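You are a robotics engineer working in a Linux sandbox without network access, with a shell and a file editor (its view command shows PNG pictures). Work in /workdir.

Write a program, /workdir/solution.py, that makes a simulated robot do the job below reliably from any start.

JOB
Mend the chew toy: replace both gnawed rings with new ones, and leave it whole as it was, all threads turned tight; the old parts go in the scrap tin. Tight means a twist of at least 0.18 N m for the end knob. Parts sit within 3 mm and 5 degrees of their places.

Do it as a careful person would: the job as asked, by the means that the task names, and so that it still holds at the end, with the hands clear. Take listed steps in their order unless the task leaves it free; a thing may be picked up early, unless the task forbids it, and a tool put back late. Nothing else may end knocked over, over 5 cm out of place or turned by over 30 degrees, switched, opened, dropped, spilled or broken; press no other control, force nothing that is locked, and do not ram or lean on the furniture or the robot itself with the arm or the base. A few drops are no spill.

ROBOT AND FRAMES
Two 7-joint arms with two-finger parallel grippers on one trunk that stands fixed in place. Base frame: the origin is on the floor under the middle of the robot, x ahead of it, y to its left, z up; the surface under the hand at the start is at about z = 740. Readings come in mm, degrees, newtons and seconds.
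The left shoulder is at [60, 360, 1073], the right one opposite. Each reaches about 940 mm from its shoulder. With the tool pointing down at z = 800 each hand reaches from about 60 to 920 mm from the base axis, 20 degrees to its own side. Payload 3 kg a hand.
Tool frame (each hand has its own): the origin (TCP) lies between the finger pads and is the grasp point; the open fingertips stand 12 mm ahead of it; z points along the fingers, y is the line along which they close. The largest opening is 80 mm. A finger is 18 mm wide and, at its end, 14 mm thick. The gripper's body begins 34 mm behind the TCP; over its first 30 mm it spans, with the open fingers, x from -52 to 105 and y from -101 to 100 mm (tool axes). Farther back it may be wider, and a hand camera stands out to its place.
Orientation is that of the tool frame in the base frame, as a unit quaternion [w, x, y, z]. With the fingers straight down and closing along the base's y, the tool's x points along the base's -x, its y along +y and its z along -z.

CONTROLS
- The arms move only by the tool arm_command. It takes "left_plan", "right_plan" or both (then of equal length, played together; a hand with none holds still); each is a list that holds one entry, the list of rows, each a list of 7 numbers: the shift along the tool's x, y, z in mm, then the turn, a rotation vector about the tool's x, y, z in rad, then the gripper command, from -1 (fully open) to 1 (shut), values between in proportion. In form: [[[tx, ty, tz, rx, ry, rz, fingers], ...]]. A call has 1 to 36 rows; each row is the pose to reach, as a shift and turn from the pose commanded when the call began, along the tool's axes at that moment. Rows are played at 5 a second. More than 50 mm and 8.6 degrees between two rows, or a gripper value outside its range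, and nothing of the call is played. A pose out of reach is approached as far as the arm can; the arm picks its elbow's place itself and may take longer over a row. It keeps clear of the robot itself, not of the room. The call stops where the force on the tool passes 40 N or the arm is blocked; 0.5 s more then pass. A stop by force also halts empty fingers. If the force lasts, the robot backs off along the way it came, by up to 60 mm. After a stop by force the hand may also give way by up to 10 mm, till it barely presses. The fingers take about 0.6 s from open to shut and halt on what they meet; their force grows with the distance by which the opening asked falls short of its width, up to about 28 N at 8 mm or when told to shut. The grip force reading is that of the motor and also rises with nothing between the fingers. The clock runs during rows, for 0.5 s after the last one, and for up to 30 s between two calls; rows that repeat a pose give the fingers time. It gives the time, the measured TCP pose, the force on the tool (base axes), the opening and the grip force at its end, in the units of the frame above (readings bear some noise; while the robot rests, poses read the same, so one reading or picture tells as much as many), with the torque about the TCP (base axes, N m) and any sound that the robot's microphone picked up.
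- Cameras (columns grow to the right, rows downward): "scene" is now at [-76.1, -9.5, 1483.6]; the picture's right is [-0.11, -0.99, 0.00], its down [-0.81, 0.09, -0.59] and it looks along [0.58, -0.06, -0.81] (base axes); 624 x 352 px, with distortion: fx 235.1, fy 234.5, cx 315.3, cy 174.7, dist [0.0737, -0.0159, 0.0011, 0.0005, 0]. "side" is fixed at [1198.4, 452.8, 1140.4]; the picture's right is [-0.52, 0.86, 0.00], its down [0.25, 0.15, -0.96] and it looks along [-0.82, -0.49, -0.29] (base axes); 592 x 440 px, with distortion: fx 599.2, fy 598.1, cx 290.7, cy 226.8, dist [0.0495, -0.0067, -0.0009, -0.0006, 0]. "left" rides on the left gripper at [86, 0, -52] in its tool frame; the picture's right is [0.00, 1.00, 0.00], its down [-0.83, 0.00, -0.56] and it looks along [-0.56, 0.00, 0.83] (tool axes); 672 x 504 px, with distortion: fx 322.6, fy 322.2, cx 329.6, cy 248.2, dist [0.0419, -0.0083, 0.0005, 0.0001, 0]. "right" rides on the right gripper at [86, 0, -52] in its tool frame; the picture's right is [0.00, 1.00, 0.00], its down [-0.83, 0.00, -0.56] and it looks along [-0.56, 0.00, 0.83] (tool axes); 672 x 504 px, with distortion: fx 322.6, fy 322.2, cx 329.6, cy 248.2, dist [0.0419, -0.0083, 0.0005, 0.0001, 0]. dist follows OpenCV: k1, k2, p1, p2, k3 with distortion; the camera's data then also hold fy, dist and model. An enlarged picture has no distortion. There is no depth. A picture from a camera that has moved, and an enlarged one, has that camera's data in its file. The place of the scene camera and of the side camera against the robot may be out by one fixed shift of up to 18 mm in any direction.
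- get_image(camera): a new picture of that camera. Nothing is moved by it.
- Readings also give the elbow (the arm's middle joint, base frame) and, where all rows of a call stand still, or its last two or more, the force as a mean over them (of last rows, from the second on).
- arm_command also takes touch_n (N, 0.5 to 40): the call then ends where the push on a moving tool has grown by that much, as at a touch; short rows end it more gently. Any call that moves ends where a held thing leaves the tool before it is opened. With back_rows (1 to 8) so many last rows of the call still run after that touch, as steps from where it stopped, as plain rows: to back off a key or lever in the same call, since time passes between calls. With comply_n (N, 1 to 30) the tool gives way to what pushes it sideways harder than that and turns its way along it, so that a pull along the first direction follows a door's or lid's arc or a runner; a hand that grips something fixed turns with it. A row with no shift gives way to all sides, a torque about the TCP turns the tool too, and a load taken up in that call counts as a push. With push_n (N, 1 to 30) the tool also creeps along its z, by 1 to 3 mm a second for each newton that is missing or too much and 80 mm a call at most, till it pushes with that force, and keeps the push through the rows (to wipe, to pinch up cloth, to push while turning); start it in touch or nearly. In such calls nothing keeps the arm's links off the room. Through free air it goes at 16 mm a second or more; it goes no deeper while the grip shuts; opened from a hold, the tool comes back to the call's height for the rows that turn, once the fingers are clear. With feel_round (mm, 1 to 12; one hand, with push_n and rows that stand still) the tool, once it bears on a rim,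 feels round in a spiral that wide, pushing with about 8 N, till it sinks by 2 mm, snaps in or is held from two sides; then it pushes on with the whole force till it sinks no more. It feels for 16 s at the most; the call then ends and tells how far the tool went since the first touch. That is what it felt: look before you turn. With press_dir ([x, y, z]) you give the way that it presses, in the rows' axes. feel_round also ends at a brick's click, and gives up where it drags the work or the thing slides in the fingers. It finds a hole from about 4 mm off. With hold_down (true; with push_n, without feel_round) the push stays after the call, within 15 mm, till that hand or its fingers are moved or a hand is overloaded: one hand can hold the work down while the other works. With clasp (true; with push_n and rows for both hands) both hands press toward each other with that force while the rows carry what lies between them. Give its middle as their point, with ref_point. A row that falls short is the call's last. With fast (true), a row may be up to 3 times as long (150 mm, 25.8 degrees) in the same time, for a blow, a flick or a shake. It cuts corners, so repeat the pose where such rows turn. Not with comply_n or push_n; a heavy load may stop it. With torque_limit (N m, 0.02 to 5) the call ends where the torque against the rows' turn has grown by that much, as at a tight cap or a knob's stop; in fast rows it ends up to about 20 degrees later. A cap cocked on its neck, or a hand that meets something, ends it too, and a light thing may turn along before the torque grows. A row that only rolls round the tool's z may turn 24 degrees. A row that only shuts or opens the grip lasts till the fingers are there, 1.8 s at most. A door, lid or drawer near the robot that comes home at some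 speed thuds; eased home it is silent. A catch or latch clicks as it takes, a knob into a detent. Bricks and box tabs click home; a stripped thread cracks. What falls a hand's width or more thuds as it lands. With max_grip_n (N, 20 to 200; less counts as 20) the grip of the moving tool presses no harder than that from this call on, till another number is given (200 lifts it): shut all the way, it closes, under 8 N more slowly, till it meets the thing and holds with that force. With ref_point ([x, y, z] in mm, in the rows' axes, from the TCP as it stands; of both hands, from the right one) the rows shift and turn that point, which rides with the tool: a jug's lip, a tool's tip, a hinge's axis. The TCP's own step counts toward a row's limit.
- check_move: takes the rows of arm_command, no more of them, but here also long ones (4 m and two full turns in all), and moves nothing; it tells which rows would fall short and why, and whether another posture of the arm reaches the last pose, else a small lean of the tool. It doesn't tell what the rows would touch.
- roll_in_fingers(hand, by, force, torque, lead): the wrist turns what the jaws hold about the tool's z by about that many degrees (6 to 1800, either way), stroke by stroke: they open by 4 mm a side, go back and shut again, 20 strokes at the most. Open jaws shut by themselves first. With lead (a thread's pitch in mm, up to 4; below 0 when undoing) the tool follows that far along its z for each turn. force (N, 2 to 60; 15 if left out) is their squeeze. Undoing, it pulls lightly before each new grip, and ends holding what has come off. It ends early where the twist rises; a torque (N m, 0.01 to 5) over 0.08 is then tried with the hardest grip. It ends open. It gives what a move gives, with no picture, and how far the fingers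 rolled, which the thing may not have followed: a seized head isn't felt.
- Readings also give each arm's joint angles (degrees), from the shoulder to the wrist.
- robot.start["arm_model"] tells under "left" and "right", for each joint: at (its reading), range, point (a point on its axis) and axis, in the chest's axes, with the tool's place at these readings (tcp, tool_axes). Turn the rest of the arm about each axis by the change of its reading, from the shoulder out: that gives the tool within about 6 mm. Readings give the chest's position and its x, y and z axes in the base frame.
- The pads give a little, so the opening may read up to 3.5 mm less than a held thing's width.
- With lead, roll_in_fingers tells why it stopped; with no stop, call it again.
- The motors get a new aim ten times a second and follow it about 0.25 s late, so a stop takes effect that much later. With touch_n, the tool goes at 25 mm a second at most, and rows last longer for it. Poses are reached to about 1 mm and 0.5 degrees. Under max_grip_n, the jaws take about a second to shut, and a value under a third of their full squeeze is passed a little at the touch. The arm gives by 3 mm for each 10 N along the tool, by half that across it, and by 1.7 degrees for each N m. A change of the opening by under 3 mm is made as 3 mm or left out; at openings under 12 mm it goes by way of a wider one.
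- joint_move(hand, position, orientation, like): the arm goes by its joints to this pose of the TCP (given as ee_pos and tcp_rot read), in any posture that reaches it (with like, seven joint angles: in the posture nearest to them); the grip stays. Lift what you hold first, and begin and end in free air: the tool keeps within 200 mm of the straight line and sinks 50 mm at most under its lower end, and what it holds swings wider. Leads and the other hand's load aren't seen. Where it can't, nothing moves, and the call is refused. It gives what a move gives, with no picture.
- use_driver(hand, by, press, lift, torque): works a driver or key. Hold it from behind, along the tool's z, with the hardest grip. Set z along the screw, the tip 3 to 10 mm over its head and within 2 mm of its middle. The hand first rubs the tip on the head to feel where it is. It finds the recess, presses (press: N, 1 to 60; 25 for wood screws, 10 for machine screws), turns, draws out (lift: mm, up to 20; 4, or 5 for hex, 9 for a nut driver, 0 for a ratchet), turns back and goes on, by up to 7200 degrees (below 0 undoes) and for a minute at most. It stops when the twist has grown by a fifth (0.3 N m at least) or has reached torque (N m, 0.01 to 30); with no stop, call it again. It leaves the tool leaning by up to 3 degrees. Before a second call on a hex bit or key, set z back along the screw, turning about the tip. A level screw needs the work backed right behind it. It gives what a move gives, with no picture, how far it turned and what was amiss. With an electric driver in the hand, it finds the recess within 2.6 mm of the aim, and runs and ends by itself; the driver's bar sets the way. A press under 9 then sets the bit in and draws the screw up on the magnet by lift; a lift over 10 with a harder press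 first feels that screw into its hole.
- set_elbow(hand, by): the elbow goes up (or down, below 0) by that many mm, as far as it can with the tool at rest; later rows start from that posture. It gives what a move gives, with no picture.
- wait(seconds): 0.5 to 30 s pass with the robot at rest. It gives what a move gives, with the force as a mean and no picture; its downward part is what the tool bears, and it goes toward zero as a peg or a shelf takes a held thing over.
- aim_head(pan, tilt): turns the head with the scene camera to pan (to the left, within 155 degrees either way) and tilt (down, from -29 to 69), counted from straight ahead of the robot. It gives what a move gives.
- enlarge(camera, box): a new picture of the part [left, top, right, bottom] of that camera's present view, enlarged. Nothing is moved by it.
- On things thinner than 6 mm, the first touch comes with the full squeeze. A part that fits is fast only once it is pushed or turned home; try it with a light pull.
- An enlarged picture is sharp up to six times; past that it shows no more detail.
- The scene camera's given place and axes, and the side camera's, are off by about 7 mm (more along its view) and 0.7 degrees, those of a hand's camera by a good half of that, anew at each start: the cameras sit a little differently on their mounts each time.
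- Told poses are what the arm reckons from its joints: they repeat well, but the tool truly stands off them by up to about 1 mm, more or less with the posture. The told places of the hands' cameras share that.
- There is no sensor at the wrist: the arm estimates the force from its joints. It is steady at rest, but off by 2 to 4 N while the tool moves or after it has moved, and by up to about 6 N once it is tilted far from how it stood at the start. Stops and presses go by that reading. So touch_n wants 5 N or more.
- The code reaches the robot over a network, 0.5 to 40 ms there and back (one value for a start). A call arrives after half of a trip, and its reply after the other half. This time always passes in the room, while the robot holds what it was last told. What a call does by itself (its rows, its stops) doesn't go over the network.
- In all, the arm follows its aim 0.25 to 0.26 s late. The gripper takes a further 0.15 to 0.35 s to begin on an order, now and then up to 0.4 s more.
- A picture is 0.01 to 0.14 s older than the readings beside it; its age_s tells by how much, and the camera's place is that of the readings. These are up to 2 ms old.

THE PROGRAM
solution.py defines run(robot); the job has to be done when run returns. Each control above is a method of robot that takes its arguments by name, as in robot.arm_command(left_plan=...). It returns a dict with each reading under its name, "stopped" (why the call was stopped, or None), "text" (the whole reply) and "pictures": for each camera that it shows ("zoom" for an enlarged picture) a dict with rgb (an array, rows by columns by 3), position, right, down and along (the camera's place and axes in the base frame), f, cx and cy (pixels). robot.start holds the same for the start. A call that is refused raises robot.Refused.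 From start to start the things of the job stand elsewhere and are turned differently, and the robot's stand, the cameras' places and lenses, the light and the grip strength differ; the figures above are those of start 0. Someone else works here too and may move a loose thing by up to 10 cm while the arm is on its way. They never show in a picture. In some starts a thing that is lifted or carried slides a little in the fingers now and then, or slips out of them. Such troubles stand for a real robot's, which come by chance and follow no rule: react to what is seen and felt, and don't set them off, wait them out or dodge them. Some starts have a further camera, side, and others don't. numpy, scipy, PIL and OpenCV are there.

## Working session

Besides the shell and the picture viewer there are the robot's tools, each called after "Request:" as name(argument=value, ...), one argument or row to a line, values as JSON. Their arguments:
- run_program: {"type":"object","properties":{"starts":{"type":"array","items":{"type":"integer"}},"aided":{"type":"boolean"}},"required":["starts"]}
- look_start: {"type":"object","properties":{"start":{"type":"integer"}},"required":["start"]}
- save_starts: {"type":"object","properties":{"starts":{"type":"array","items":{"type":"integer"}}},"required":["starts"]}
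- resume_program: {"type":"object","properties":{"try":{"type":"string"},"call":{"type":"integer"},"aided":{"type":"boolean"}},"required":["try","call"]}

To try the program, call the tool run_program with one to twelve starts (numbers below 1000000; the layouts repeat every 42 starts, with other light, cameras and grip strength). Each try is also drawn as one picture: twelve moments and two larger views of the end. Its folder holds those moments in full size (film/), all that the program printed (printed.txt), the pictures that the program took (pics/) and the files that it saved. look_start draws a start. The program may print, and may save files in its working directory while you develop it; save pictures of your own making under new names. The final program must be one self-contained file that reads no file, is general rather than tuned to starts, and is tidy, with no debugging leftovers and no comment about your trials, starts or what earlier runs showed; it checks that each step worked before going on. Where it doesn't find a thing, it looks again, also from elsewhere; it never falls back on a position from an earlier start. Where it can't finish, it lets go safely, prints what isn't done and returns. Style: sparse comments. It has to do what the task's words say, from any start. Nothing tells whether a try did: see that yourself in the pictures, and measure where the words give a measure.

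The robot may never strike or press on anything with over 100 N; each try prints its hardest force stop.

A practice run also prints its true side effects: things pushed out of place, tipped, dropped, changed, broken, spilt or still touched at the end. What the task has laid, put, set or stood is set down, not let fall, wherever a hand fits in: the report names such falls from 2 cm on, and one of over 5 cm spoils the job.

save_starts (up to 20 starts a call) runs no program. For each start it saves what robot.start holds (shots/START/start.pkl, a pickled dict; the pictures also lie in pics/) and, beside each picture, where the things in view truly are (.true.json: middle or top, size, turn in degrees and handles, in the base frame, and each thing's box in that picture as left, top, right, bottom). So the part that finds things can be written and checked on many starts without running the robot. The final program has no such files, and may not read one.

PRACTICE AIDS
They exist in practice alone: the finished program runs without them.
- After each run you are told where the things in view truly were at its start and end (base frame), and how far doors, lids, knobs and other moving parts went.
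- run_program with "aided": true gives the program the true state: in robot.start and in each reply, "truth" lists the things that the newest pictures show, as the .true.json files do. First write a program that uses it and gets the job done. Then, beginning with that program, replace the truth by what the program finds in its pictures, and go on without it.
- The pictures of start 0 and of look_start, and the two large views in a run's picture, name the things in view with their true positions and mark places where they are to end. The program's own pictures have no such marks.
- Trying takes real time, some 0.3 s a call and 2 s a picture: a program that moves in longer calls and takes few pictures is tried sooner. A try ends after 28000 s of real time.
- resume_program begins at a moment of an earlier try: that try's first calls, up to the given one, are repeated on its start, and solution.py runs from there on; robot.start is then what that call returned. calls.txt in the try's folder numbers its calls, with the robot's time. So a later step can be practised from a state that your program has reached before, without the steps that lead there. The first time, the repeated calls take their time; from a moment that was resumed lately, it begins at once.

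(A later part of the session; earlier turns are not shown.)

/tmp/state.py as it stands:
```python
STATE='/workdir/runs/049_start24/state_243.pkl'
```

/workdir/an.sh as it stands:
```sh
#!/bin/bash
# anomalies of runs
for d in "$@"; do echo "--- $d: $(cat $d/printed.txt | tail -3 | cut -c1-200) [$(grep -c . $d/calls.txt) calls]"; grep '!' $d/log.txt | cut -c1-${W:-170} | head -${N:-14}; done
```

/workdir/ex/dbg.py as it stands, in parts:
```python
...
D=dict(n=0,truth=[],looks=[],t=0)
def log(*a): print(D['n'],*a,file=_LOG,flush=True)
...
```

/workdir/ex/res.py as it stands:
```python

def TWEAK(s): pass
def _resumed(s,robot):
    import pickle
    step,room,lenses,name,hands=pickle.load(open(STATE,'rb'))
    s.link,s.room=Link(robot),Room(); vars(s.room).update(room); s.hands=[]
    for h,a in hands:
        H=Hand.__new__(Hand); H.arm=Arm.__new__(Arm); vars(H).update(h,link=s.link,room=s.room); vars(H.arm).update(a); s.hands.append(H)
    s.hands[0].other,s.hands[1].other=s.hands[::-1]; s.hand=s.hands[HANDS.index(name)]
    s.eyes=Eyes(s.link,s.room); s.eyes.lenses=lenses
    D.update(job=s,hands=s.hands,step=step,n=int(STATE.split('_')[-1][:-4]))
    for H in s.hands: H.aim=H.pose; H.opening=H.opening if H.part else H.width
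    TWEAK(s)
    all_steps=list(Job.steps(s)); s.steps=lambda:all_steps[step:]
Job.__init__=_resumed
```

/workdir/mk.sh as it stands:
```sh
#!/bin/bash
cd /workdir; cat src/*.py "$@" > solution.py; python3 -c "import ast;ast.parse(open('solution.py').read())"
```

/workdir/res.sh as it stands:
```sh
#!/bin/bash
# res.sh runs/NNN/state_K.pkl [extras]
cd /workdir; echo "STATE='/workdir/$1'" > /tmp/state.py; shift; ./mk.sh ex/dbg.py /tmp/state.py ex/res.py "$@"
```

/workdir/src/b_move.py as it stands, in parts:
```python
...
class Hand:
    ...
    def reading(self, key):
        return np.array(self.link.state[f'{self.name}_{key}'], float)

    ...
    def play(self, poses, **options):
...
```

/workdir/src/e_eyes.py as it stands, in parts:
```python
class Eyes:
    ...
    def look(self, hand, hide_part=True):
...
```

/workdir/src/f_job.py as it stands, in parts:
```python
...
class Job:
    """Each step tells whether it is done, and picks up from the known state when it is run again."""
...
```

Request:
run_program(
  starts=[21,23,24,31,32,33,34,35,37,38],
  aided=true,
)

```text
start 21: the program ran to its end; ended at 642 s after 448 calls; force stops 0; side effects: none; picture: runs/053_start21/film.png
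truly, at the start (base frame, mm): chew toy axle middle [665.0, 51.0, 797.0], turned -156.0 degrees; nub ring middle [665.0, 51.0, 777.0], turned -156.0 degrees; new treat ring middle [774.0, 219.0, 747.0], turned 34.0 degrees; spacer ring middle [665.0, 51.0, 805.0], turned -156.0 degrees; new treat ring middle [837.0, 337.0, 747.0], turned -110.0 degrees; nub ring middle [665.0, 51.0, 833.0], turned -156.0 degrees; end knob middle [665.0, 51.0, 855.0], turned -156.0 degrees; gnawed ring middle [665.0, 51.0, 791.0], turned -156.0 degrees; gnawed ring middle [665.0, 51.0, 819.0], turned -156.0 degrees; scrap top [394.0, 101.0, 744.0], turned -167.0 degrees; leaflet middle [628.0, -156.0, 873.0], turned -164.0 degrees; scrap tin middle [394.0, 101.0, 751.0], turned -167.0 degrees
truly, at the end (base frame, mm): chew toy axle middle [666.0, 48.0, 797.0], turned -161.0 degrees; nub ring middle [665.0, 48.0, 777.0], turned -161.0 degrees; new treat ring middle [665.0, 48.0, 791.0], turned 4.0 degrees; spacer ring middle [665.0, 49.0, 805.0], turned -132.0 degrees; new treat ring middle [666.0, 48.0, 819.0], turned -161.0 degrees; nub ring middle [666.0, 48.0, 833.0], turned 166.0 degrees; end knob middle [666.0, 48.0, 855.0], turned -36.0 degrees; gnawed ring middle [402.0, 75.0, 751.0], turned -158.0 degrees; gnawed ring middle [388.0, 129.0, 751.0], turned 176.0 degrees; scrap top [394.0, 101.0, 744.0], turned -167.0 degrees
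The chew toy is mended.

start 23: the program ran to its end; ended at 766 s after 517 calls; force stops 0; side effects: none; picture: runs/053_start23/film.png
truly, at the start (base frame, mm): chew toy axle middle [621.0, -2.0, 797.0], turned -175.0 degrees; nub ring middle [621.0, -2.0, 777.0], turned -175.0 degrees; new treat ring middle [688.0, 66.0, 747.0], turned 177.0 degrees; spacer ring middle [621.0, -2.0, 805.0], turned -175.0 degrees; new treat ring middle [772.0, -40.0, 747.0], turned -140.0 degrees; nub ring middle [621.0, -2.0, 833.0], turned -175.0 degrees; end knob middle [621.0, -2.0, 855.0], turned -175.0 degrees; gnawed ring middle [621.0, -2.0, 791.0], turned -175.0 degrees; gnawed ring middle [621.0, -2.0, 819.0], turned -175.0 degrees; scrap top [462.0, 37.0, 744.0], turned -170.0 degrees; leaflet middle [656.0, -227.0, 873.0], turned -168.0 degrees; scrap tin middle [462.0, 37.0, 751.0], turned -170.0 degrees
truly, at the end (base frame, mm): chew toy axle middle [623.0, -1.0, 797.0], turned -179.0 degrees; nub ring middle [624.0, -1.0, 777.0], turned -179.0 degrees; new treat ring middle [624.0, -1.0, 791.0], turned 103.0 degrees; spacer ring middle [624.0, -1.0, 805.0], turned 151.0 degrees; new treat ring middle [624.0, -2.0, 819.0], turned 148.0 degrees; nub ring middle [624.0, -1.0, 833.0], turned -21.0 degrees; end knob middle [623.0, -1.0, 855.0], turned -47.0 degrees; gnawed ring middle [466.0, 8.0, 751.0], turned -123.0 degrees; gnawed ring middle [456.0, 64.0, 751.0], turned -101.0 degrees; scrap top [462.0, 37.0, 744.0], turned -170.0 degrees
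The chew toy is mended.

start 24: the program ran to its end; ended at 860 s after 542 calls; force stops 0; side effects: ct treat2 broken; picture: runs/053_start24/film.png
truly, at the start (base frame, mm): chew toy axle middle [662.0, 37.0, 797.0], turned 153.0 degrees; nub ring middle [662.0, 37.0, 777.0], turned 153.0 degrees; new treat ring middle [844.0, -26.0, 747.0], turned -142.0 degrees; spacer ring middle [662.0, 37.0, 805.0], turned 153.0 degrees; new treat ring middle [561.0, -21.0, 747.0], turned -75.0 degrees; nub ring middle [662.0, 37.0, 833.0], turned 153.0 degrees; end knob middle [662.0, 37.0, 855.0], turned 153.0 degrees; gnawed ring middle [662.0, 37.0, 791.0], turned 153.0 degrees; gnawed ring middle [662.0, 37.0, 819.0], turned 153.0 degrees; scrap top [354.0, 16.0, 744.0], turned -180.0 degrees; leaflet middle [499.0, -240.0, 873.0], turned 176.0 degrees; scrap tin middle [354.0, 16.0, 751.0], turned -180.0 degrees
truly, at the end (base frame, mm): chew toy axle middle [664.0, 38.0, 797.0], turned 170.0 degrees; nub ring middle [665.0, 37.0, 777.0], turned 170.0 degrees; new treat ring middle [844.0, -26.0, 747.0], turned -142.0 degrees; spacer ring middle [632.0, 149.0, 747.0], turned 110.0 degrees; new treat ring middle [587.0, 42.0, 747.0], turned -127.0 degrees; nub ring middle [744.0, 110.0, 747.0], turned -160.0 degrees; end knob middle [534.0, 99.0, 755.0], turned 76.0 degrees; gnawed ring middle [354.0, -13.0, 751.0], turned -140.0 degrees; gnawed ring middle [353.0, 46.0, 751.0], turned 129.0 degrees; scrap top [354.0, 16.0, 744.0], turned -180.0 degrees; leaflet middle [499.0, -240.0, 873.0], turned 176.0 degrees
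Not done, since the fingers missed treat 1: move treat 1 to the axle; move spacer to the axle; move treat 2 to the axle; move nub 2 to the axle; screw the knob on tight

start 31: the program ran to its end; ended at 632 s after 425 calls; force stops 0; side effects: none; picture: runs/053_start31/film.png
truly, at the start (base frame, mm): chew toy axle middle [693.0, 91.0, 797.0], turned -173.0 degrees; nub ring middle [693.0, 91.0, 777.0], turned -173.0 degrees; new treat ring middle [702.0, -27.0, 747.0], turned -15.0 degrees; spacer ring middle [693.0, 91.0, 805.0], turned -173.0 degrees; new treat ring middle [732.0, -104.0, 747.0], turned 128.0 degrees; nub ring middle [693.0, 91.0, 833.0], turned -173.0 degrees; end knob middle [693.0, 91.0, 855.0], turned -173.0 degrees; gnawed ring middle [693.0, 91.0, 791.0], turned -173.0 degrees; gnawed ring middle [693.0, 91.0, 819.0], turned -173.0 degrees; scrap top [570.0, -106.0, 744.0], turned -17.0 degrees; leaflet middle [526.0, -343.0, 873.0], turned -171.0 degrees; scrap tin middle [570.0, -106.0, 751.0], turned -17.0 degrees
truly, at the end (base frame, mm): chew toy axle middle [693.0, 90.0, 797.0], turned -163.0 degrees; nub ring middle [694.0, 91.0, 777.0], turned -162.0 degrees; new treat ring middle [694.0, 90.0, 791.0], turned -17.0 degrees; spacer ring middle [694.0, 91.0, 805.0], turned -173.0 degrees; new treat ring middle [694.0, 91.0, 819.0], turned 153.0 degrees; nub ring middle [694.0, 91.0, 833.0], turned 123.0 degrees; end knob middle [693.0, 90.0, 855.0], turned -44.0 degrees; gnawed ring middle [579.0, -77.0, 751.0], turned 55.0 degrees; gnawed ring middle [562.0, -134.0, 751.0], turned 52.0 degrees; scrap top [570.0, -106.0, 744.0], turned -17.0 degrees; leaflet middle [526.0, -343.0, 873.0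], turned -171.0 degrees
The chew toy is mended.

start 32: the program ran to its end; ended at 626 s after 437 calls; force stops 0; side effects: none; picture: runs/053_start32/film.png
truly, at the start (base frame, mm): chew toy axle middle [597.0, 108.0, 797.0], turned -146.0 degrees; nub ring middle [597.0, 108.0, 777.0], turned -146.0 degrees; new treat ring middle [827.0, 116.0, 747.0], turned -5.0 degrees; spacer ring middle [597.0, 108.0, 805.0], turned -146.0 degrees; new treat ring middle [700.0, 65.0, 747.0], turned 147.0 degrees; nub ring middle [597.0, 108.0, 833.0], turned -146.0 degrees; end knob middle [597.0, 108.0, 855.0], turned -146.0 degrees; gnawed ring middle [597.0, 108.0, 791.0], turned -146.0 degrees; gnawed ring middle [597.0, 108.0, 819.0], turned -146.0 degrees; scrap top [317.0, 47.0, 744.0], turned -179.0 degrees; leaflet middle [487.0, -178.0, 873.0], turned -169.0 degrees
truly, at the end (base frame, mm): chew toy axle middle [602.0, 107.0, 797.0], turned -147.0 degrees; nub ring middle [602.0, 107.0, 777.0], turned -147.0 degrees; new treat ring middle [602.0, 106.0, 819.0], turned -124.0 degrees; spacer ring middle [602.0, 106.0, 805.0], turned -167.0 degrees; new treat ring middle [602.0, 107.0, 791.0], turned 95.0 degrees; nub ring middle [602.0, 106.0, 833.0], turned -148.0 degrees; end knob middle [602.0, 107.0, 855.0], turned -50.0 degrees; gnawed ring middle [317.0, 77.0, 751.0], turned -132.0 degrees; gnawed ring middle [319.0, 19.0, 751.0], turned -154.0 degrees; scrap top [317.0, 47.0, 744.0], turned -179.0 degrees; leaflet middle [487.0, -178.0, 873.0], turned -169.0 degrees
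The chew toy is mended.

start 33: the program ran to its end; ended at 617 s after 429 calls; force stops 0; side effects: none; picture: runs/053_start33/film.png
truly, at the start (base frame, mm): chew toy axle middle [563.0, -81.0, 797.0], turned -174.0 degrees; nub ring middle [563.0, -81.0, 777.0], turned -174.0 degrees; new treat ring middle [655.0, -150.0, 747.0], turned -116.0 degrees; spacer ring middle [563.0, -81.0, 805.0], turned -174.0 degrees; new treat ring middle [702.0, -47.0, 747.0], turned -102.0 degrees; nub ring middle [563.0, -81.0, 833.0], turned -174.0 degrees; end knob middle [563.0, -81.0, 855.0], turned -174.0 degrees; gnawed ring middle [563.0, -81.0, 791.0], turned -174.0 degrees; gnawed ring middle [563.0, -81.0, 819.0], turned -174.0 degrees; scrap top [316.0, -122.0, 744.0], turned 177.0 degrees; leaflet middle [457.0, -417.0, 873.0], turned -174.0 degrees; scrap tin middle [316.0, -122.0, 751.0], turned 177.0 degrees; folded teal t-shirt middle [815.0, -540.0, 771.0], turned -2.0 degrees; folded teal t-shirt middle [812.0, -541.0, 750.0], turned -5.0 degrees
truly, at the end (base frame, mm): chew toy axle middle [566.0, -82.0, 797.0], turned 180.0 degrees; nub ring middle [565.0, -82.0, 777.0], turned 180.0 degrees; new treat ring middle [565.0, -82.0, 791.0], turned -119.0 degrees; spacer ring middle [565.0, -82.0, 805.0], turned 180.0 degrees; new treat ring middle [565.0, -82.0, 819.0], turned -156.0 degrees; nub ring middle [565.0, -82.0, 833.0], turned -152.0 degrees; end knob middle [566.0, -82.0, 855.0], turned -105.0 degrees; gnawed ring middle [316.0, -149.0, 751.0], turned -174.0 degrees; gnawed ring middle [318.0, -92.0, 751.0], turned -99.0 degrees; scrap top [316.0, -122.0, 744.0], turned 177.0 degrees; leaflet middle [457.0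, -417.0, 873.0], turned -174.0 degrees
The chew toy is mended.

start 34: the program ran to its end; ended at 667 s after 464 calls; force stops 0; side effects: none; picture: runs/053_start34/film.png
truly, at the start (base frame, mm): chew toy axle middle [582.0, -77.0, 797.0], turned -116.0 degrees; nub ring middle [582.0, -77.0, 777.0], turned -116.0 degrees; new treat ring middle [747.0, -58.0, 747.0], turned -167.0 degrees; spacer ring middle [582.0, -77.0, 805.0], turned -116.0 degrees; new treat ring middle [532.0, -179.0, 747.0], turned 122.0 degrees; nub ring middle [582.0, -77.0, 833.0], turned -116.0 degrees; end knob middle [582.0, -77.0, 855.0], turned -116.0 degrees; gnawed ring middle [582.0, -77.0, 791.0], turned -116.0 degrees; gnawed ring middle [582.0, -77.0, 819.0], turned -116.0 degrees; scrap top [369.0, -47.0, 744.0], turned 178.0 degrees; leaflet middle [505.0, -334.0, 873.0], turned 175.0 degrees; scrap tin middle [369.0, -47.0, 751.0], turned 178.0 degrees
truly, at the end (base frame, mm): chew toy axle middle [587.0, -79.0, 797.0], turned -127.0 degrees; nub ring middle [587.0, -80.0, 777.0], turned -128.0 degrees; new treat ring middle [587.0, -80.0, 819.0], turned 90.0 degrees; spacer ring middle [587.0, -80.0, 805.0], turned -117.0 degrees; new treat ring middle [587.0, -80.0, 791.0], turned 48.0 degrees; nub ring middle [587.0, -79.0, 833.0], turned -107.0 degrees; end knob middle [587.0, -79.0, 855.0], turned 87.0 degrees; gnawed ring middle [370.0, -18.0, 751.0], turned -136.0 degrees; gnawed ring middle [368.0, -77.0, 751.0], turned -110.0 degrees; scrap top [369.0, -47.0, 744.0], turned 178.0 degrees; leaflet middle [505.0, -334.0, 873.0], turned 175.0 degrees
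The chew toy is mended.

start 35: the program ran to its end; ended at 652 s after 461 calls; force stops 0; side effects: none; picture: runs/053_start35/film.png
truly, at the start (base frame, mm): chew toy axle middle [553.0, -175.0, 797.0], turned 136.0 degrees; nub ring middle [553.0, -175.0, 777.0], turned 136.0 degrees; new treat ring middle [694.0, -134.0, 747.0], turned -95.0 degrees; spacer ring middle [553.0, -175.0, 805.0], turned 136.0 degrees; new treat ring middle [822.0, -191.0, 747.0], turned -129.0 degrees; nub ring middle [553.0, -175.0, 833.0], turned 136.0 degrees; end knob middle [553.0, -175.0, 855.0], turned 136.0 degrees; gnawed ring middle [553.0, -175.0, 791.0], turned 136.0 degrees; gnawed ring middle [553.0, -175.0, 819.0], turned 136.0 degrees; scrap top [332.0, -132.0, 744.0], turned 176.0 degrees; leaflet middle [469.0, -403.0, 873.0], turned -180.0 degrees; scrap tin middle [332.0, -132.0, 751.0], turned 176.0 degrees
truly, at the end (base frame, mm): chew toy axle middle [554.0, -176.0, 797.0], turned 127.0 degrees; nub ring middle [555.0, -176.0, 777.0], turned 127.0 degrees; new treat ring middle [554.0, -176.0, 791.0], turned -67.0 degrees; spacer ring middle [554.0, -176.0, 805.0], turned 117.0 degrees; new treat ring middle [554.0, -176.0, 819.0], turned -81.0 degrees; nub ring middle [554.0, -176.0, 833.0], turned 136.0 degrees; end knob middle [554.0, -176.0, 855.0], turned -31.0 degrees; gnawed ring middle [335.0, -103.0, 751.0], turned 114.0 degrees; gnawed ring middle [331.0, -161.0, 751.0], turned 125.0 degrees; scrap top [332.0, -132.0, 744.0], turned 176.0 degrees; leaflet middle [469.0, -403.0, 873.0], turned -180.0 degrees
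The chew toy is mended.

start 37: the program ran to its end; ended at 670 s after 452 calls; force stops 0; side effects: none; picture: runs/053_start37/film.png
truly, at the start (base frame, mm): chew toy axle middle [554.0, 20.0, 797.0], turned 148.0 degrees; nub ring middle [554.0, 20.0, 777.0], turned 148.0 degrees; new treat ring middle [856.0, -105.0, 747.0], turned -45.0 degrees; spacer ring middle [554.0, 20.0, 805.0], turned 148.0 degrees; new treat ring middle [697.0, -36.0, 747.0], turned -99.0 degrees; nub ring middle [554.0, 20.0, 833.0], turned 148.0 degrees; end knob middle [554.0, 20.0, 855.0], turned 148.0 degrees; gnawed ring middle [554.0, 20.0, 791.0], turned 148.0 degrees; gnawed ring middle [554.0, 20.0, 819.0], turned 148.0 degrees; scrap top [402.0, 38.0, 744.0], turned 169.0 degrees; leaflet middle [506.0, -247.0, 873.0], turned -179.0 degrees
truly, at the end (base frame, mm): chew toy axle middle [558.0, 18.0, 797.0], turned 135.0 degrees; nub ring middle [558.0, 18.0, 777.0], turned 135.0 degrees; new treat ring middle [558.0, 18.0, 819.0], turned -16.0 degrees; spacer ring middle [558.0, 18.0, 805.0], turned -135.0 degrees; new treat ring middle [558.0, 18.0, 791.0], turned -100.0 degrees; nub ring middle [558.0, 18.0, 833.0], turned 153.0 degrees; end knob middle [558.0, 18.0, 855.0], turned -118.0 degrees; gnawed ring middle [408.0, 66.0, 751.0], turned -165.0 degrees; gnawed ring middle [397.0, 9.0, 751.0], turned 170.0 degrees; scrap top [402.0, 38.0, 744.0], turned 169.0 degrees; leaflet middle [506.0, -247.0, 873.0], turned -179.0 degrees
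The chew toy is mended.

start 38: the program ran to its end; ended at 634 s after 443 calls; force stops 0; side effects: none; picture: runs/053_start38/film.png
truly, at the start (base frame, mm): chew toy axle middle [601.0, -37.0, 797.0], turned 168.0 degrees; nub ring middle [601.0, -37.0, 777.0], turned 168.0 degrees; new treat ring middle [890.0, -97.0, 747.0], turned -39.0 degrees; spacer ring middle [601.0, -37.0, 805.0], turned 168.0 degrees; new treat ring middle [691.0, 2.0, 747.0], turned -161.0 degrees; nub ring middle [601.0, -37.0, 833.0], turned 168.0 degrees; end knob middle [601.0, -37.0, 855.0], turned 168.0 degrees; gnawed ring middle [601.0, -37.0, 791.0], turned 168.0 degrees; gnawed ring middle [601.0, -37.0, 819.0], turned 168.0 degrees; scrap top [418.0, -26.0, 744.0], turned 173.0 degrees; leaflet middle [557.0, -344.0, 873.0], turned 176.0 degrees; scrap tin middle [418.0, -26.0, 751.0], turned 173.0 degrees
truly, at the end (base frame, mm): chew toy axle middle [603.0, -40.0, 797.0], turned 149.0 degrees; nub ring middle [603.0, -39.0, 777.0], turned 148.0 degrees; new treat ring middle [603.0, -40.0, 819.0], turned 2.0 degrees; spacer ring middle [603.0, -40.0, 805.0], turned 109.0 degrees; new treat ring middle [602.0, -40.0, 791.0], turned 130.0 degrees; nub ring middle [603.0, -40.0, 833.0], turned 167.0 degrees; end knob middle [603.0, -40.0, 855.0], turned -125.0 degrees; gnawed ring middle [420.0, 3.0, 751.0], turned -152.0 degrees; gnawed ring middle [415.0, -54.0, 751.0], turned 141.0 degrees; scrap top [418.0, -26.0, 744.0], turned 173.0 degrees; leaflet middle [557.0, -344.0, 873.0], turned 176.0 degrees
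The chew toy is mended.
```

```bash
cd /workdir && ./an.sh runs/053*
```

```text
--- runs/053_start21: The chew toy is mended. [448 calls]
385 !  clings True
391 !  clings True
397 !  clings True
--- runs/053_start23: The chew toy is mended. [517 calls]
144 !  # arm_command | stopped in row 3 (left hand): the held thing left the tool; the commanded pose is now the measured one | ['heard: thud']
144 !  slack 48.8 0.0
145 !! TROUBLE in check_load : the part left the fingers < check_load
149 !  note nub 2 False 0.99  nub ri [621, -2, 777] y-156 t0 | nub ri [672, 70, 761] y-130 t0
151 !  tops nub 2 False  chew t [621, -2, 797] y-156 t0 nub ri [621, -2, 777] y-156 t0 | nub ri [672, 70, 761] y-130 t0
153 !  lie nub 2 1 0.99 [671.2  70.4 761.4] (20, -32) nub ri [621, -2, 777] y-156 t0 | nub ri [672, 70, 761] y-130 t0 1.0s
169 !  lie nub 2 4 0.98 [671.4  70.9 759.5] (1, -157) nub ri [621, -2, 777] y-156 t0 | nub ri [672, 70, 761] y-130 t0 4.3s
177 !  righted left -24.0 0 [-0.41, 0.0, -0.91] nub ri [621, -2, 777] y-156 t0 | nub ri [671, 71, 821] y-130 t0
253 !  # arm_command | stopped in row 4 (left hand): the held thing left the tool; the commanded pose is now the measured one | []
253 !  slack 39.8 0.1
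254 !! TROUBLE in check_load : the part left the fingers < check_load
263 !  # arm_command | None | ['the left forearm leant on something, up to 6 N']
264 !  # arm_command | None | ['the left forearm leant on something, up to 9 N']
265 !  # arm_command | None | ['the left forearm leant on something, up to 14 N']
--- runs/053_start24: Not done, since the fingers missed treat 1: move treat 1 to the axle; move spacer to the axle; move treat 2 to the axle; move nub 2 to the axle; screw the knob on tight [542 calls]
212 !  # arm_command | stopped in row 2 (left hand): the held thing left the tool; the commanded pose is now the measured one | []
213 !! TROUBLE in close_on : the fingers missed treat 1 < close_on
222 !! TROUBLE in close_on : the fingers missed treat 1 < close_on
235 !  # arm_command | stopped in row 2 (left hand): the held thing left the tool; the commanded pose is now the measured one | []
236 !! TROUBLE in close_on : the fingers missed treat 1 < close_on
244 !  note treat 1 False 0.67 0.30 0.29  new tr [844, -26, 747] y-142 t0 | new tr [562, -20, 747] y-75 t0
246 !  note treat 1 False 0.67 0.26 0.00  new tr [844, -26, 747] y-142 t0 | new tr [562, -20, 747] y-75 t0
263 !  note treat 1 False 0.68  new tr [844, -26, 747] y-142 t0 | new tr [473, 21, 747] y-54 t0
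264 !  note treat 1 False 0.68  new tr [844, -26, 747] y-142 t0 | new tr [473, 21, 747] y-54 t0
266 !  lie treat 1 1 0.64 [471.9  19.3 763.2] (61, 82) new tr [844, -26, 747] y-142 t0 | new tr [473, 21, 747] y-54 t0 1.0s
279 !  lie treat 1 4 0.5 [473.3  21.9 748.2] (2, 170) new tr [844, -26, 747] y-142 t0 | new tr [473, 21, 747] y-54 t0 3.5s
281 !  lie treat 1 1 0.7 [475.5  23.4 747.6] (1, 28) new tr [844, -26, 747] y-142 t0 | new tr [473, 21, 747] y-54 t0 1.0s
292 !  lie treat 1 4 0.44 [473.4  25.  747.2] (1, -161) new tr [844, -26, 747] y-142 t0 | new tr [473, 21, 747] y-54 t0 3.8s
294 !  lie treat 1 1 0.67 [479.9  21.1 759.5] (39, -116) new tr [844, -26, 747] y-142 t0 | new tr [473, 21, 747] y-54 t0 1.1s
--- runs/053_start31: The chew toy is mended. [425 calls]
266 !! TROUBLE in approach : the knob does not stay put < approach spot
--- runs/053_start32: The chew toy is mended. [437 calls]
--- runs/053_start33: The chew toy is mended. [429 calls]
--- runs/053_start34: The chew toy is mended. [464 calls]
196 !  slide gnawed 1 arm_command [ 3.2 -0.7 -9.1  0. ] [ 0.5  0.1 -9.2 12. ]
--- runs/053_start35: The chew toy is mended. [461 calls]
406 !  clings True
--- runs/053_start37: The chew toy is mended. [452 calls]
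199 !  note toy False 0.00  chew t [556, 19, 797] y156 t0
200 !  slide treat 1 joint_move [ 4.  -0.1 -9.6  0. ] [ -0.8  -0.2 -10.2  24. ]
202 !  slide treat 1 joint_move [ -0.8  -0.2 -10.2  24. ] [ 3.5 -0.1 -9.7  0. ]
286 !  note toy False   chew t [556, 19, 797] y156 t0
287 !  slide knob joint_move [ 0.3 -0.2 -1.6  0. ] [ 0.6  0.2 -1.3 24. ]
289 !  slide knob joint_move [ 0.6  0.2 -1.3 24. ] [ 0.3 -0.2 -1.8  0. ]
--- runs/053_start38: The chew toy is mended. [443 calls]
125 !  slide knob arm_command [ 2.2 -0.9 -1.   0. ] [ 0.6  1.2 -1.2  0. ]
```

```bash
cd /workdir && awk '$1>=200 && $1<=246' runs/053_start24/log.txt | cut -c1-180; grep -h "grip .* treat\|grip .* gnawed" runs/04[269]*/log.txt runs/053*/log.txt | awk '{printf "%s%s %s/%s  ", substr($3,1,1), substr($4,1,1), $6, $7} END{print ""}'; grep "grip " runs/049_start24/log.txt runs/053_start24/log.txt | cut -c6-
```

```text
200    note tin True 0.95 [354.5  14.9 180.3] scrap  [354, 16, 751] y-180 t0
200       at left [402.9 -63.2 850.3] heading 121 clear [45.5]
202       lowered True [  0.   -0.4 -38.2] [ 0.1 -0.3 -0.2]
205    in tin True 0.98 0.97 {'gnawed 2': array([353.5,  43. ]), 'gnawed 1': array([353.7, -13.2])} gnawed [354, -13, 751] y-140 t0 | gnawed [353, 46, 751] y129 t0
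205 == bring treat 1 axle t 297.0
209    note treat 1 True 1.00 [561.1 -21.9   0. ] new tr [844, -26, 747] y-142 t0 | new tr [561, -21, 747] y-75 t0
209       at left [559.8 -19.9 806.3] heading 30 clear [51.8]
212 !  # arm_command | stopped in row 2 (left hand): the held thing left the tool; the commanded pose is now the measured one | []
213 !! TROUBLE in close_on : the fingers missed treat 1 < close_on
213 == back_off t 310.5 [558.7 -22.9 756.4] 36.5
216 == bring treat 1 axle t 315.1
218    note treat 1 True 0.88 [560.9 -21.7   0. ] new tr [844, -26, 747] y-142 t0 | new tr [561, -21, 747] y-75 t0
218       at left [558.1 -23.4 805.7] heading 30 clear [48.6]
222 !! TROUBLE in close_on : the fingers missed treat 1 < close_on
222 == back_off t 330.3 [558.1 -23.  756.3] 36.6
225 == bring treat 1 axle t 334.6
230    note treat 1 True 0.92 [560.9 -20.7   0. ] new tr [844, -26, 747] y-142 t0 | new tr [561, -21, 747] y-75 t0
230       at left [559.5 -18.9 806.2] heading -50 clear [39.7]
235 !  # arm_command | stopped in row 2 (left hand): the held thing left the tool; the commanded pose is now the measured one | []
236 !! TROUBLE in close_on : the fingers missed treat 1 < close_on
236 == back_off t 361.5 [559.  -18.3 756.8] 36.8
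239 == bring treat 1 axle t 366.0
244 !  note treat 1 False 0.67 0.30 0.29  new tr [844, -26, 747] y-142 t0 | new tr [562, -20, 747] y-75 t0
246 !  note treat 1 False 0.67 0.26 0.00  new tr [844, -26, 747] y-142 t0 | new tr [562, -20, 747] y-75 t0
lg 43.2/9.7  lg 43.2/10.5  lt 43.6/10.9  lt 43.2/11.8  lg 42.6/12.9  lg 42.8/13.2  rt 43.1/12.7  rt 43.1/13.1  lg 42.2/13.4  lg 42.2/12.9  rt 42.9/13.4  lt 42.9/14.4  lt 42.9/14.4  lg 42.1/17.4  lg 42.4/16.7  lt 41.6/13.6  lt 41.6/13.7  lg 42.9/11.2  lg 42.1/9.1  lt 42.4/9.9  lt 42.9/10.5  lg 41.6/18.7  lg 41.3/15.1  rt 42.3/18.7  rt 42.0/18.9  lg 42.4/16.4  lg 42.6/15.0  lt 42.0/11.9  rt 42.6/13.7  lg 42.5/9.4  lg 43.1/11.8  lt 43.1/10.7  rt 42.8/10.4  lg 42.5/10.7  lg 42.5/9.9  lt 42.7/11.0  lt 42.4/8.1  lg 42.5/15.5  lg 42.3/16.2  rt 42.2/15.4  rt 41.8/11.4  lg 42.6/15.0  lg 42.4/11.9  lt 42.8/12.7  lt 42.0/11.0  lg 42.1/14.2  lg 42.1/14.4  lt 42.6/14.7  lt 42.3/14.9  lt 42.8/13.8  lg 42.5/12.9  lg 42.8/13.9  lt 43.2/13.2  lt 42.5/10.8  lt 42.8/13.6  lg 41.6/16.5  lg 41.2/12.8  lt 41.9/15.9  rt 41.4/12.2  rg 43.0/10.6  rg 43.0/10.6  lt 42.1/8.1  rt 42.8/8.9  lg 42.3/14.5  lg 42.3/14.4  lt 42.3/14.1  lt 42.3/14.2  lt 41.9/11.3  lg 42.1/13.3  lg 42.5/17.3  lt 42.5/16.7  lt 42.2/14.3  lt 42.6/17.3  lg 42.2/10.1  lg 42.6/12.4  rt 42.8/11.2  rt 42.2/10.8  lg 42.9/13.2  lg 42.9/12.1  lt 43.3/10.5  lt 42.9/11.2  lt 43.3/10.5  lt 42.9/11.7  lt 43.3/10.1  lt 43.3/10.9  lt 43.3/10.8  lt 43.3/10.4  lt 43.3/11.2  lt 42.9/10.8  lt 42.9/10.8  lt 42.9/11.2  lg 40.8/11.5  lg 41.3/19.0  lt 41.0/14.0  rt 40.9/10.5  rt 40.9/10.5  rt 40.9/10.2  lt 40.2/7.7  lg 41.9/14.6  lg 41.6/13.7  lt 41.3/12.9  rt 41.6/13.2  lg 42.4/19.3  lg 42.4/18.8  lg 41.9/18.0  lt 41.7/14.4  lt 42.1/13.5  lg 42.8/11.2  lg 42.8/10.9  rt 43.0/13.3  lt 43.0/10.5  lg 42.3/15.8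  lg 42.0/10.6  lt 42.6/15.5  lt 42.0/13.6  lg 42.8/10.4  lg 42.2/8.0  lt 42.4/8.3  lt 42.4/7.1  lg 42.1/19.3  lg 41.9/15.6  rt 42.1/17.5  lt 42.4/19.1  lg 42.2/13.2  lg 42.0/16.6  lt 42.5/17.9  lt 42.7/17.4  lg 42.9/10.7  lg 42.9/11.7  lt 42.9/10.6  lt 43.3/10.9  lt 42.5/9.7  lg 41.0/17.3  lg 41.4/16.7  lt 38.6/6.3  lt 37.2/10.5  lg 42.2/11.7  lg 42.2/12.8  lt 42.0/9.5  lt 42.4/9.6  lg 41.7/14.6  lg 42.6/15.8  lt 42.6/16.9  lt 42.6/14.9  lg 42.1/13.8  lg 41.7/13.2  rt 42.8/16.5  lt 42.8/16.1  lg 42.9/13.4  lg 42.1/10.5  lt 42.9/12.5  lt 43.2/12.5  lt 42.9/12.2  lg 42.5/11.0  lg 42.9/11.6  rt 42.9/10.6  rt 42.9/10.4  lg 41.9/10.0  lg 42.9/12.8  lt 42.2/9.1  rt 41.9/8.9  lg 42.9/13.9  lg 42.4/13.5  lt 42.4/10.7  rt 42.4/10.5  
049_start24/log.txt:138       grip left nub 2 51.7 26.0
049_start24/log.txt:153       grip left gnawed 2 40.8 11.5
049_start24/log.txt:173       grip left spacer 51.7 26.3
049_start24/log.txt:192       grip left gnawed 1 41.3 19.0
049_start24/log.txt:210       grip left treat 1 41.0 14.0
049_start24/log.txt:232       grip left spacer 50.4 13.5
049_start24/log.txt:252       grip right treat 2 40.9 10.5
049_start24/log.txt:276       grip right treat 2 40.9 10.5
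049_start24/log.txt:300       grip right treat 2 40.9 10.2
049_start24/log.txt:331       grip left treat 2 40.2 7.7
049_start24/log.txt:351       grip left nub 2 50.4 13.8
053_start24/log.txt:144       grip left nub 2 52.1 25.9
053_start24/log.txt:160       grip left gnawed 2 41.0 17.3
053_start24/log.txt:176       grip left spacer 52.2 27.2
053_start24/log.txt:196       grip left gnawed 1 41.4 16.7
053_start24/log.txt:255       grip left treat 1 38.6 6.3
053_start24/log.txt:454       grip left treat 1 37.2 10.5
```

```bash
cd /workdir && sed -n 208,216p runs/053_start24/calls.txt; cat > ex/tmp.py <<'E'

def TWEAK(s):
    h=s.hands[0]
    def w(): return f"{h.width}/{h.reading('gripper_force')}"
    def do(o,n=1,**k):
        h.opening=o; t=s.link.state['clock']
        try: h.play([h.aim]*n,**k)
        except Blocked: return w()+'!'
        return w()+f"({s.link.state['clock']-t:.1f})"
    for o in (39.6,39.6,39.6,39.6):
        log('>',o,do(o,2),do(o),do(o),do(o,5),do(64,2))
    s.eyes.look(h)
    log('>',[t for t in D['truth'] if 'treat' in t['name']])
    Job.steps=lambda s:[]; Job.withdraw=lambda s:0
E
./res.sh runs/053_start24/state_205.pkl ex/tmp.py
```

```text
208 303.5 s joint_move
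209 303.5 s get_image
210 304.8 s arm_command
211 307.5 s arm_command
212 309.1 s arm_command
213 310.5 s arm_command
214 311.9 s arm_command
215 313.8 s arm_command
216 315.1 s arm_command
```

Request:
resume_program(
  try="053_start24",
  call=211,
  aided=true,
)

```text
start 24: the program ran to its end; ended at 330 s after 21 calls; force stops 0; side effects: ct treat2 broken; picture: runs/054_start24/film.png
truly, at the start (base frame, mm): chew toy axle middle [662.0, 37.0, 797.0], turned 153.0 degrees; nub ring middle [662.0, 37.0, 777.0], turned 153.0 degrees; new treat ring middle [844.0, -26.0, 747.0], turned -142.0 degrees; spacer ring middle [662.0, 37.0, 805.0], turned 153.0 degrees; new treat ring middle [561.0, -21.0, 747.0], turned -75.0 degrees; nub ring middle [662.0, 37.0, 833.0], turned 153.0 degrees; end knob middle [662.0, 37.0, 855.0], turned 153.0 degrees; gnawed ring middle [662.0, 37.0, 791.0], turned 153.0 degrees; gnawed ring middle [662.0, 37.0, 819.0], turned 153.0 degrees; scrap top [354.0, 16.0, 744.0], turned -180.0 degrees; leaflet middle [499.0, -240.0, 873.0], turned 176.0 degrees; scrap tin middle [354.0, 16.0, 751.0], turned -180.0 degrees
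truly, at the end (base frame, mm): chew toy axle middle [664.0, 38.0, 797.0], turned 170.0 degrees; nub ring middle [665.0, 37.0, 777.0], turned 170.0 degrees; new treat ring middle [844.0, -26.0, 747.0], turned -142.0 degrees; spacer ring middle [632.0, 149.0, 747.0], turned 110.0 degrees; new treat ring middle [561.0, -21.0, 747.0], turned -75.0 degrees; nub ring middle [744.0, 110.0, 747.0], turned -160.0 degrees; end knob middle [534.0, 99.0, 755.0], turned 76.0 degrees; gnawed ring middle [354.0, -13.0, 751.0], turned -140.0 degrees; gnawed ring middle [353.0, 46.0, 751.0], turned 129.0 degrees; scrap top [354.0, 16.0, 744.0], turned -180.0 degrees; scrap tin middle [354.0, 16.0, 751.0], turned -180.0 degrees; leaflet middle [499.0, -240.0, 873.0], turned 176.0 degrees
The chew toy is mended.
```

```bash
cd /workdir && grep " > " runs/054*/log.txt | cut -c1-900; grep -l "41.5" runs/0[0-3]*/solution.py | tr '\n' ' '
```

```text
210 > 39.6 35.5/23.7! 39.5/0.0(0.8) 39.5/0.1(0.7) 39.5/0.0(1.5) 63.5/0.1(1.3)
215 > 39.6 39.5/0.1(1.3) 39.5/0.1(0.7) 39.5/0.0(0.8) 39.5/0.0(1.5) 63.5/0.0(1.3)
220 > 39.6 39.5/0.0(1.3) 39.5/0.0(0.8) 39.5/0.1(0.7) 39.5/0.1(1.5) 63.5/0.1(1.3)
225 > 39.6 39.5/0.1(1.3) 39.5/0.1(0.8) 39.5/0.0(0.7) 39.5/0.1(1.5) 63.5/0.1(1.3)
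226 > [{'name': 'new treat ring', 'centre': [844.0, -26.0, 747.0], 'size': [46.0, 46.0, 14.0], 'yaw': -142.0, 'tilt': 0, 'foot_top_z': [740.0, 754.0]}, {'name': 'new treat ring', 'centre': [561.0, -21.0, 747.0], 'size': [46.0, 46.0, 14.0], 'yaw': -75.0, 'tilt': 0, 'foot_top_z': [740.0, 754.0]}]
runs/031_start5/solution.py runs/032_start4/solution.py runs/032_start5/solution.py runs/032_start7/solution.py runs/033_start13/solution.py runs/033_start19/solution.py runs/033_start2/solution.py runs/033_start3/solution.py runs/033_start36/solution.py runs/033_start6/solution.py runs/034_start36/solution.py runs/035_start36/solution.py runs/036_start36/solution.py runs/037_start36/solution.py runs/038_start36/solution.py runs/039_start36/solution.py 
```

```bash
cd /workdir && cat > ex/grip.py <<'E'

def TWEAK(s):
    h=s.hands[0]
    def w(): return f"{h.width}/{h.reading('gripper_force')}"
    def do(o,n=1,**k):
        h.opening=o
        try: h.play([h.aim]*n,**k)
        except Blocked: return w()+'!'
        return w()
    TEST(s,h,do)
    Job.steps=lambda s:[]; Job.withdraw=lambda s:0
E
cat > ex/tmp.py <<'E'

def TEST(s,h,do):
    for o in (48,46,45,44,43,42,41,38.5,37.5,36.5,35.5,34,32):
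        log('>',o,do(o,2),do(o),do(o,5),do(64,2))
E
./res.sh runs/053_start24/state_205.pkl ex/grip.py ex/tmp.py
```

```text
(no output)
```

Request:
resume_program(
  try="053_start24",
  call=211,
  aided=true,
)

```text
start 24: the program ran to its end; ended at 372 s after 52 calls; force stops 0; side effects: ct treat2 broken; picture: runs/055_start24/film.png
truly, at the start (base frame, mm): chew toy axle middle [662.0, 37.0, 797.0], turned 153.0 degrees; nub ring middle [662.0, 37.0, 777.0], turned 153.0 degrees; new treat ring middle [844.0, -26.0, 747.0], turned -142.0 degrees; spacer ring middle [662.0, 37.0, 805.0], turned 153.0 degrees; new treat ring middle [561.0, -21.0, 747.0], turned -75.0 degrees; nub ring middle [662.0, 37.0, 833.0], turned 153.0 degrees; end knob middle [662.0, 37.0, 855.0], turned 153.0 degrees; gnawed ring middle [662.0, 37.0, 791.0], turned 153.0 degrees; gnawed ring middle [662.0, 37.0, 819.0], turned 153.0 degrees; scrap top [354.0, 16.0, 744.0], turned -180.0 degrees; leaflet middle [499.0, -240.0, 873.0], turned 176.0 degrees; scrap tin middle [354.0, 16.0, 751.0], turned -180.0 degrees
truly, at the end (base frame, mm): chew toy axle middle [664.0, 38.0, 797.0], turned 170.0 degrees; nub ring middle [665.0, 37.0, 777.0], turned 170.0 degrees; new treat ring middle [844.0, -26.0, 747.0], turned -142.0 degrees; spacer ring middle [632.0, 149.0, 747.0], turned 110.0 degrees; new treat ring middle [561.0, -21.0, 747.0], turned -75.0 degrees; nub ring middle [744.0, 110.0, 747.0], turned -160.0 degrees; end knob middle [534.0, 99.0, 755.0], turned 76.0 degrees; gnawed ring middle [354.0, -13.0, 751.0], turned -140.0 degrees; gnawed ring middle [353.0, 46.0, 751.0], turned 129.0 degrees; scrap top [354.0, 16.0, 744.0],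 turned -180.0 degrees; scrap tin middle [354.0, 16.0, 751.0], turned -180.0 degrees; leaflet middle [499.0, -240.0, 873.0], turned 176.0 degrees
The chew toy is mended.
```

```bash
cd /workdir && grep " > " runs/055*/log.txt | cut -c1-900; for d in runs/03[6-9]* runs/040*; do echo $d; cat $d/log.txt $d/printed.txt | cut -c1-330 | tail -9; done
```

```text
209 > 48 48.4/0.1 48.4/0.0 48.4/0.1 64.4/0.0
213 > 46 46.4/0.1 46.4/0.1 46.4/0.1 64.4/0.0
217 > 45 45.4/0.0 45.4/0.0 45.4/0.0 64.4/0.0
221 > 44 44.5/0.0 44.5/0.0 44.5/0.1 64.6/0.1
225 > 43 42.5/6.1 42.5/6.3 42.5/6.0 64.6/0.1
229 > 42 37.3/22.6! 42.1/0.1 42.1/0.0 64.1/0.1
233 > 41 41.0/0.0 41.0/0.2 41.0/0.0 64.1/0.0
237 > 38.5 38.9/3.1 38.9/3.6 38.9/3.5 63.8/0.1
241 > 37.5 37.8/3.5! 34.0/25.9! 37.1/0.0 64.1/0.0
245 > 36.5 36.7/2.8 36.7/3.2 36.7/2.7 63.7/0.1
249 > 35.5 35.0/7.1! 35.0/6.7 35.0/6.9 64.1/0.2
253 > 34 34.8/8.9 34.8/8.0 34.8/8.9 63.8/0.1
257 > 32 34.0/17.7 34.0/17.1 34.0/17.6 64.0/0.1
runs/036_start36
[744.8, 83.5, 755.1] [-0.1, 0.1, -2.9]

z [744.9, 83.5, 758.3] [-1.4, -1.1, -3.6]
41.2/0.1 EVENT|
runs/037_start36
45.0:45.3/0.1 44.4:44.4/0.0 43.8:43.2/0.0 43.2:43.2/0.1 42.6:42.3/0.1 42.0:42.3/0.0 41.4:41.6/1.7 38.3:39.6/7.3 
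45.0:44.6/0.0 44.4:44.6/0.0 43.8:43.7/0.1 43.2:43.7/0.0 42.6:42.6/0.1 42.0:41.6/0.6 41.4:41.9/0.3 40.8:41.4/1.6 37.7:39.3/9.7 
45.0:45.3/0.1 44.4:44.4/0.1 43.8:43.2/0.1 43.2:43.2/0.1 42.6:42.3/0.1 42.0:42.3/0.1 41.4:41.6/1.7 38.3:39.3/8.8 
45.0:45.3/0.1 44.4:44.4/0.0 43.8:43.5/0.0 43.2:43.5/0.0 42.6:42.3/0.1 42.0:42.3/0.1 41.4:41.6/0.7 40.8:41.2/1.2 37.7:39.6/8.2 
45.0:44.6/0.0 44.4:44.6/0.1 43.8:43.7/0.0 43.2:43.7/0.1 42.6:42.6/0.1 42.0:41.6/0.6 41.4:41.9/0.1 40.8:41.4/2.0 37.7:39.3/9.9 
45.0:45.3/0.0 44.4:44.4/0.1 43.8:43.2/0.1 43.2:43.2/0.0 42.6:42.3/0.0 42.0:42.3/0.0 41.4:41.6/0.6 40.8:41.2/1.5 37.7:39.3/9.7 
45.0:45.3/0.0 44.4:44.4/0.0 43.8:43.2/0.1 43.2:43.2/0.1 42.6:42.3/0.1 42.0:42.3/0.1 41.4:41.6/1.0 38.3:39.6/7.3 
45.0:44.6/0.1 44.4:44.6/0.0 43.8:43.7/0.2 43.2:43.7/0.0 42.6:42.6/0.1 42.0:41.6/0.5 41.4:41.9/0.3 40.8:41.4/1.7 37.7:39.1/9.7 
45.0:45.3/0.1 44.4:44.2/0.0 43.8:44.2/0.1 43.2:43.2/0.0 42.6:42.1/0.0 42.0:42.1/0.1 41.4:41.6/1.5 38.3:39.8/7.7 
runs/038_start36
41.5:42.6/5.8 1.7
41.5:42.8/3.9 1.9
41.5:42.6/5.0 2.1
41.5:42.8/4.4 1.8
41.5:42.6/6.2 2.1
41.5:42.8/4.1 1.9
41.5:42.3/5.7 1.7
41.5:42.8/4.0 1.7
41.5:38.0/18.4 EVENT 2.6
runs/039_start36
39.5:41.9/8.9 39.5:41.6/10.8 39.5:41.6/10.6 39.5:41.6/10.9 39.5:41.6/10.9 39.5:41.6/11.3 39.5:41.9/8.8 39.5:41.6/10.3 39.5:41.6/11.1 39.5:41.6/10.7 39.5:41.6/11.1 39.5:41.6/11.2 39.5:41.6/11.6 39.5:41.6/11.0 39.5:41.6/10.9 39.5:41.6/11.2 39.5:41.6/10.8 39.5:41.6/11.5 39.5:41.6/11.5 39.5:41.6/11.0 39.5:41.6/10.8 39.5:41.6/11.0 39
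 38.5 20
38.5:41.4/13.7 38.5:41.4/12.5 38.5:41.4/12.9 38.5:41.4/12.8 38.5:41.4/13.1 38.5:41.2/14.4 38.5:41.2/13.3 38.5:41.2/12.5 38.5:41.2/13.0 38.5:41.2/13.3 38.5:41.4/12.9 38.5:41.2/13.4 38.5:41.4/12.1 38.5:41.2/12.9 38.5:41.2/12.8 38.5:41.2/12.7 38.5:41.2/13.4 38.5:41.2/13.2 38.5:41.4/12.5 38.5:41.2/13.0 38.5:41.2/12.8 38.5:41.2/12.8 
 38.5 200
38.5:41.4/12.0 38.5:41.4/11.9 38.5:41.4/12.4 38.5:41.4/11.3 38.5:41.4/11.9 38.5:41.4/11.7 38.5:41.4/11.8 38.5:41.4/11.9 38.5:41.4/11.7 38.5:41.4/11.9 38.5:41.4/12.2 38.5:41.4/12.1 38.5:41.4/11.7 38.5:41.4/12.2 38.5:41.4/12.1 38.5:41.4/11.9 38.5:41.4/12.4 38.5:41.4/12.3 38.5:41.4/11.6 38.5:41.4/12.0 38.5:41.4/11.6 38.5:41.4/11.8 
 40.5 20
40.5:42.1/6.2 40.5:42.1/6.8 40.5:42.1/6.5 40.5:42.1/6.5 40.5:42.1/6.3 40.5:42.1/6.1 40.5:42.1/6.5 40.5:42.1/6.5 40.5:42.1/7.1 40.5:42.1/5.7 40.5:42.1/6.5 40.5:42.1/6.2 40.5:42.1/6.1 40.5:42.1/6.2 40.5:42.1/6.2 40.5:42.1/6.7 40.5:42.1/6.1 40.5:42.1/6.3 40.5:41.9/7.4 40.5:41.9/8.0 40.5:41.9/7.5 40.5:41.9/8.1 40.5:42.3/5.7 40.5:42.
 37 20
37.0:40.2/15.1 37.0:40.2/15.1 37.0:40.2/14.8 37.0:40.2/15.6 37.0:40.2/14.5 37.0:40.2/15.0 37.0:40.2/15.4 37.0:40.2/14.0 37.0:40.2/15.1 37.0:40.2/14.9 37.0:40.2/15.4 37.0:40.2/15.1 37.0:40.2/15.4 37.0:40.2/15.2 37.0:40.0/15.3 37.0:40.0/14.7 37.0:40.2/14.7 37.0:40.2/15.3 37.0:40.0/14.3 37.0:40.0/15.4 37.0:40.2/15.1 37.0:40.0/14.7 
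runs/040_start13
462 !  blocked right [ -0.8 -42.5 -11.6 144.5  -7.9  77.5  -7.8] [ -0.8 -68.2 -10.2 143.9   8.9  71.8  19.7] [ 12.1  53.   15.3  70.7 -14.5  58.3 -33.8] [146.9 169.6 171.4 174.7 175.  175. ] [1150.6 1183.  1216.2 1249.7 1283.1 1315.9]
464 !! TROUBLE in call : it found no way there; nothing moved < call
464 !  blocked right [ 24.  -10.2 -14.5 123.1 -33.1  77.7 -18.3] [ 49.6  22.3 -18.6 104.8 -58.4  74.7 -28.9] [ 12.1  53.   15.3  70.7 -14.5  58.2 -33.8] [94.8 75.  56.7 48.7 62.4 57.2] [1126.  1111.9 1096.3 1079.2 1060.4 1039.9]
477       twist -0.9 T 0.21 F [ 1.4 -2.2 -5.5] p [756.8  71.2 909. ] aim [757.   71.3 909.4]
478       twist -0.9 T 0.53 F [ 0.4 -2.  -5.4] p [756.7  70.9 909. ] aim [757.   71.3 909.4]
488    clings False
495    note toy True 1.00 [756.4  71.8   0. ] chew t [756, 72, 797] y165 t0
495 == withdraw t 638.7 [757.2  71.6 906.7] 70.4
The chew toy is mended.
runs/040_start19
441 !! TROUBLE in call : it found no way there; nothing moved < call
441 !  blocked right [ 38.4  14.6  -2.8 121.5 -81.1 103.8 -41.7] [  61.4   42.9   -1.9  110.1 -117.7  116.   -58.5] [ 14.4  49.5   4.4  75.4  -4.1  55.3 -43.3] [150.7 143.8 100.2  69.5  61.   80.4] [1091.4 1081.9 1069.  1052.2 1031.2 1005.9]
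453       twist -0.9 T 0.23 F [-0.5 -2.3 -3.5] p [769.7 135.8 926.7] aim [769.5 136.3 927. ]
454       twist -0.9 T 0.35 F [-0.5 -2.5 -3.1] p [769.7 135.8 926.9] aim [769.5 136.3 927. ]
455       twist -0.9 T 0.48 F [ 0.2 -3.2 -3.8] p [769.6 136.2 926.9] aim [769.5 136.3 927. ]
465    clings False
470    note toy True 1.00 [769.4 136.4   0. ] chew t [769, 136, 797] y-114 t0
470 == withdraw t 609.5 [769.4 135.8 906.1] 70.7
The chew toy is mended.
runs/040_start2
271 == bring treat 2 axle t 351.8
271 !! TROUBLE in bring : neither hand gets there < bring take choose
271 == back_off t 351.8 [612.9 -53.3 904.9] 75.9
272 == bring treat 2 axle t 353.2
272 !! TROUBLE in bring : neither hand gets there < bring take choose
272 == back_off t 353.2 [612.9 -53.3 904.9] 75.9
273 !! TROUBLE in persist : neither hand gets there < persist
273 == withdraw t 354.6 [612.9 -53.3 904.9] 75.9
Not done, since neither hand gets there: move treat 2 to the axle; move nub 2 to the axle; screw the knob on tight
runs/040_start36
317    sights knob [('0.34', [867.0, -160.0, 0.0]), ('0.25', [978.0, -93.0, -0.0])]
317 !  note knob False 0.34 0.25  end kn [407, 81, 773] y-84 t90
319    sights knob [('0.38', [379.0, 79.0, -0.0]), ('0.36', [404.0, 58.0, -0.0]), ('0.35', [871.0, -278.0, -0.0])]
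319 !  note knob False 0.38 0.36 0.35  end kn [407, 81, 773] y-84 t90
321 !! TROUBLE in recover : knob is not to be seen < recover
321 == back_off t 393.1 [609.9  95.5 997.1] 76.1
322 !! TROUBLE in persist : knob is not to be seen < persist
322 == withdraw t 394.8 [609.   95.  997.4] 76.1
Not done, since knob is not to be seen: move knob to the table; move nub 2 to the table; move gnawed 2 to the tin; move spacer to the table; move gnawed 1 to the tin; move treat 1 to the axle; move spacer to the axle; move treat 2 to the axle; move nub 2 to the axle; screw the knob on tightcat: runs/036_start36/log.txt: No such file or directory
```

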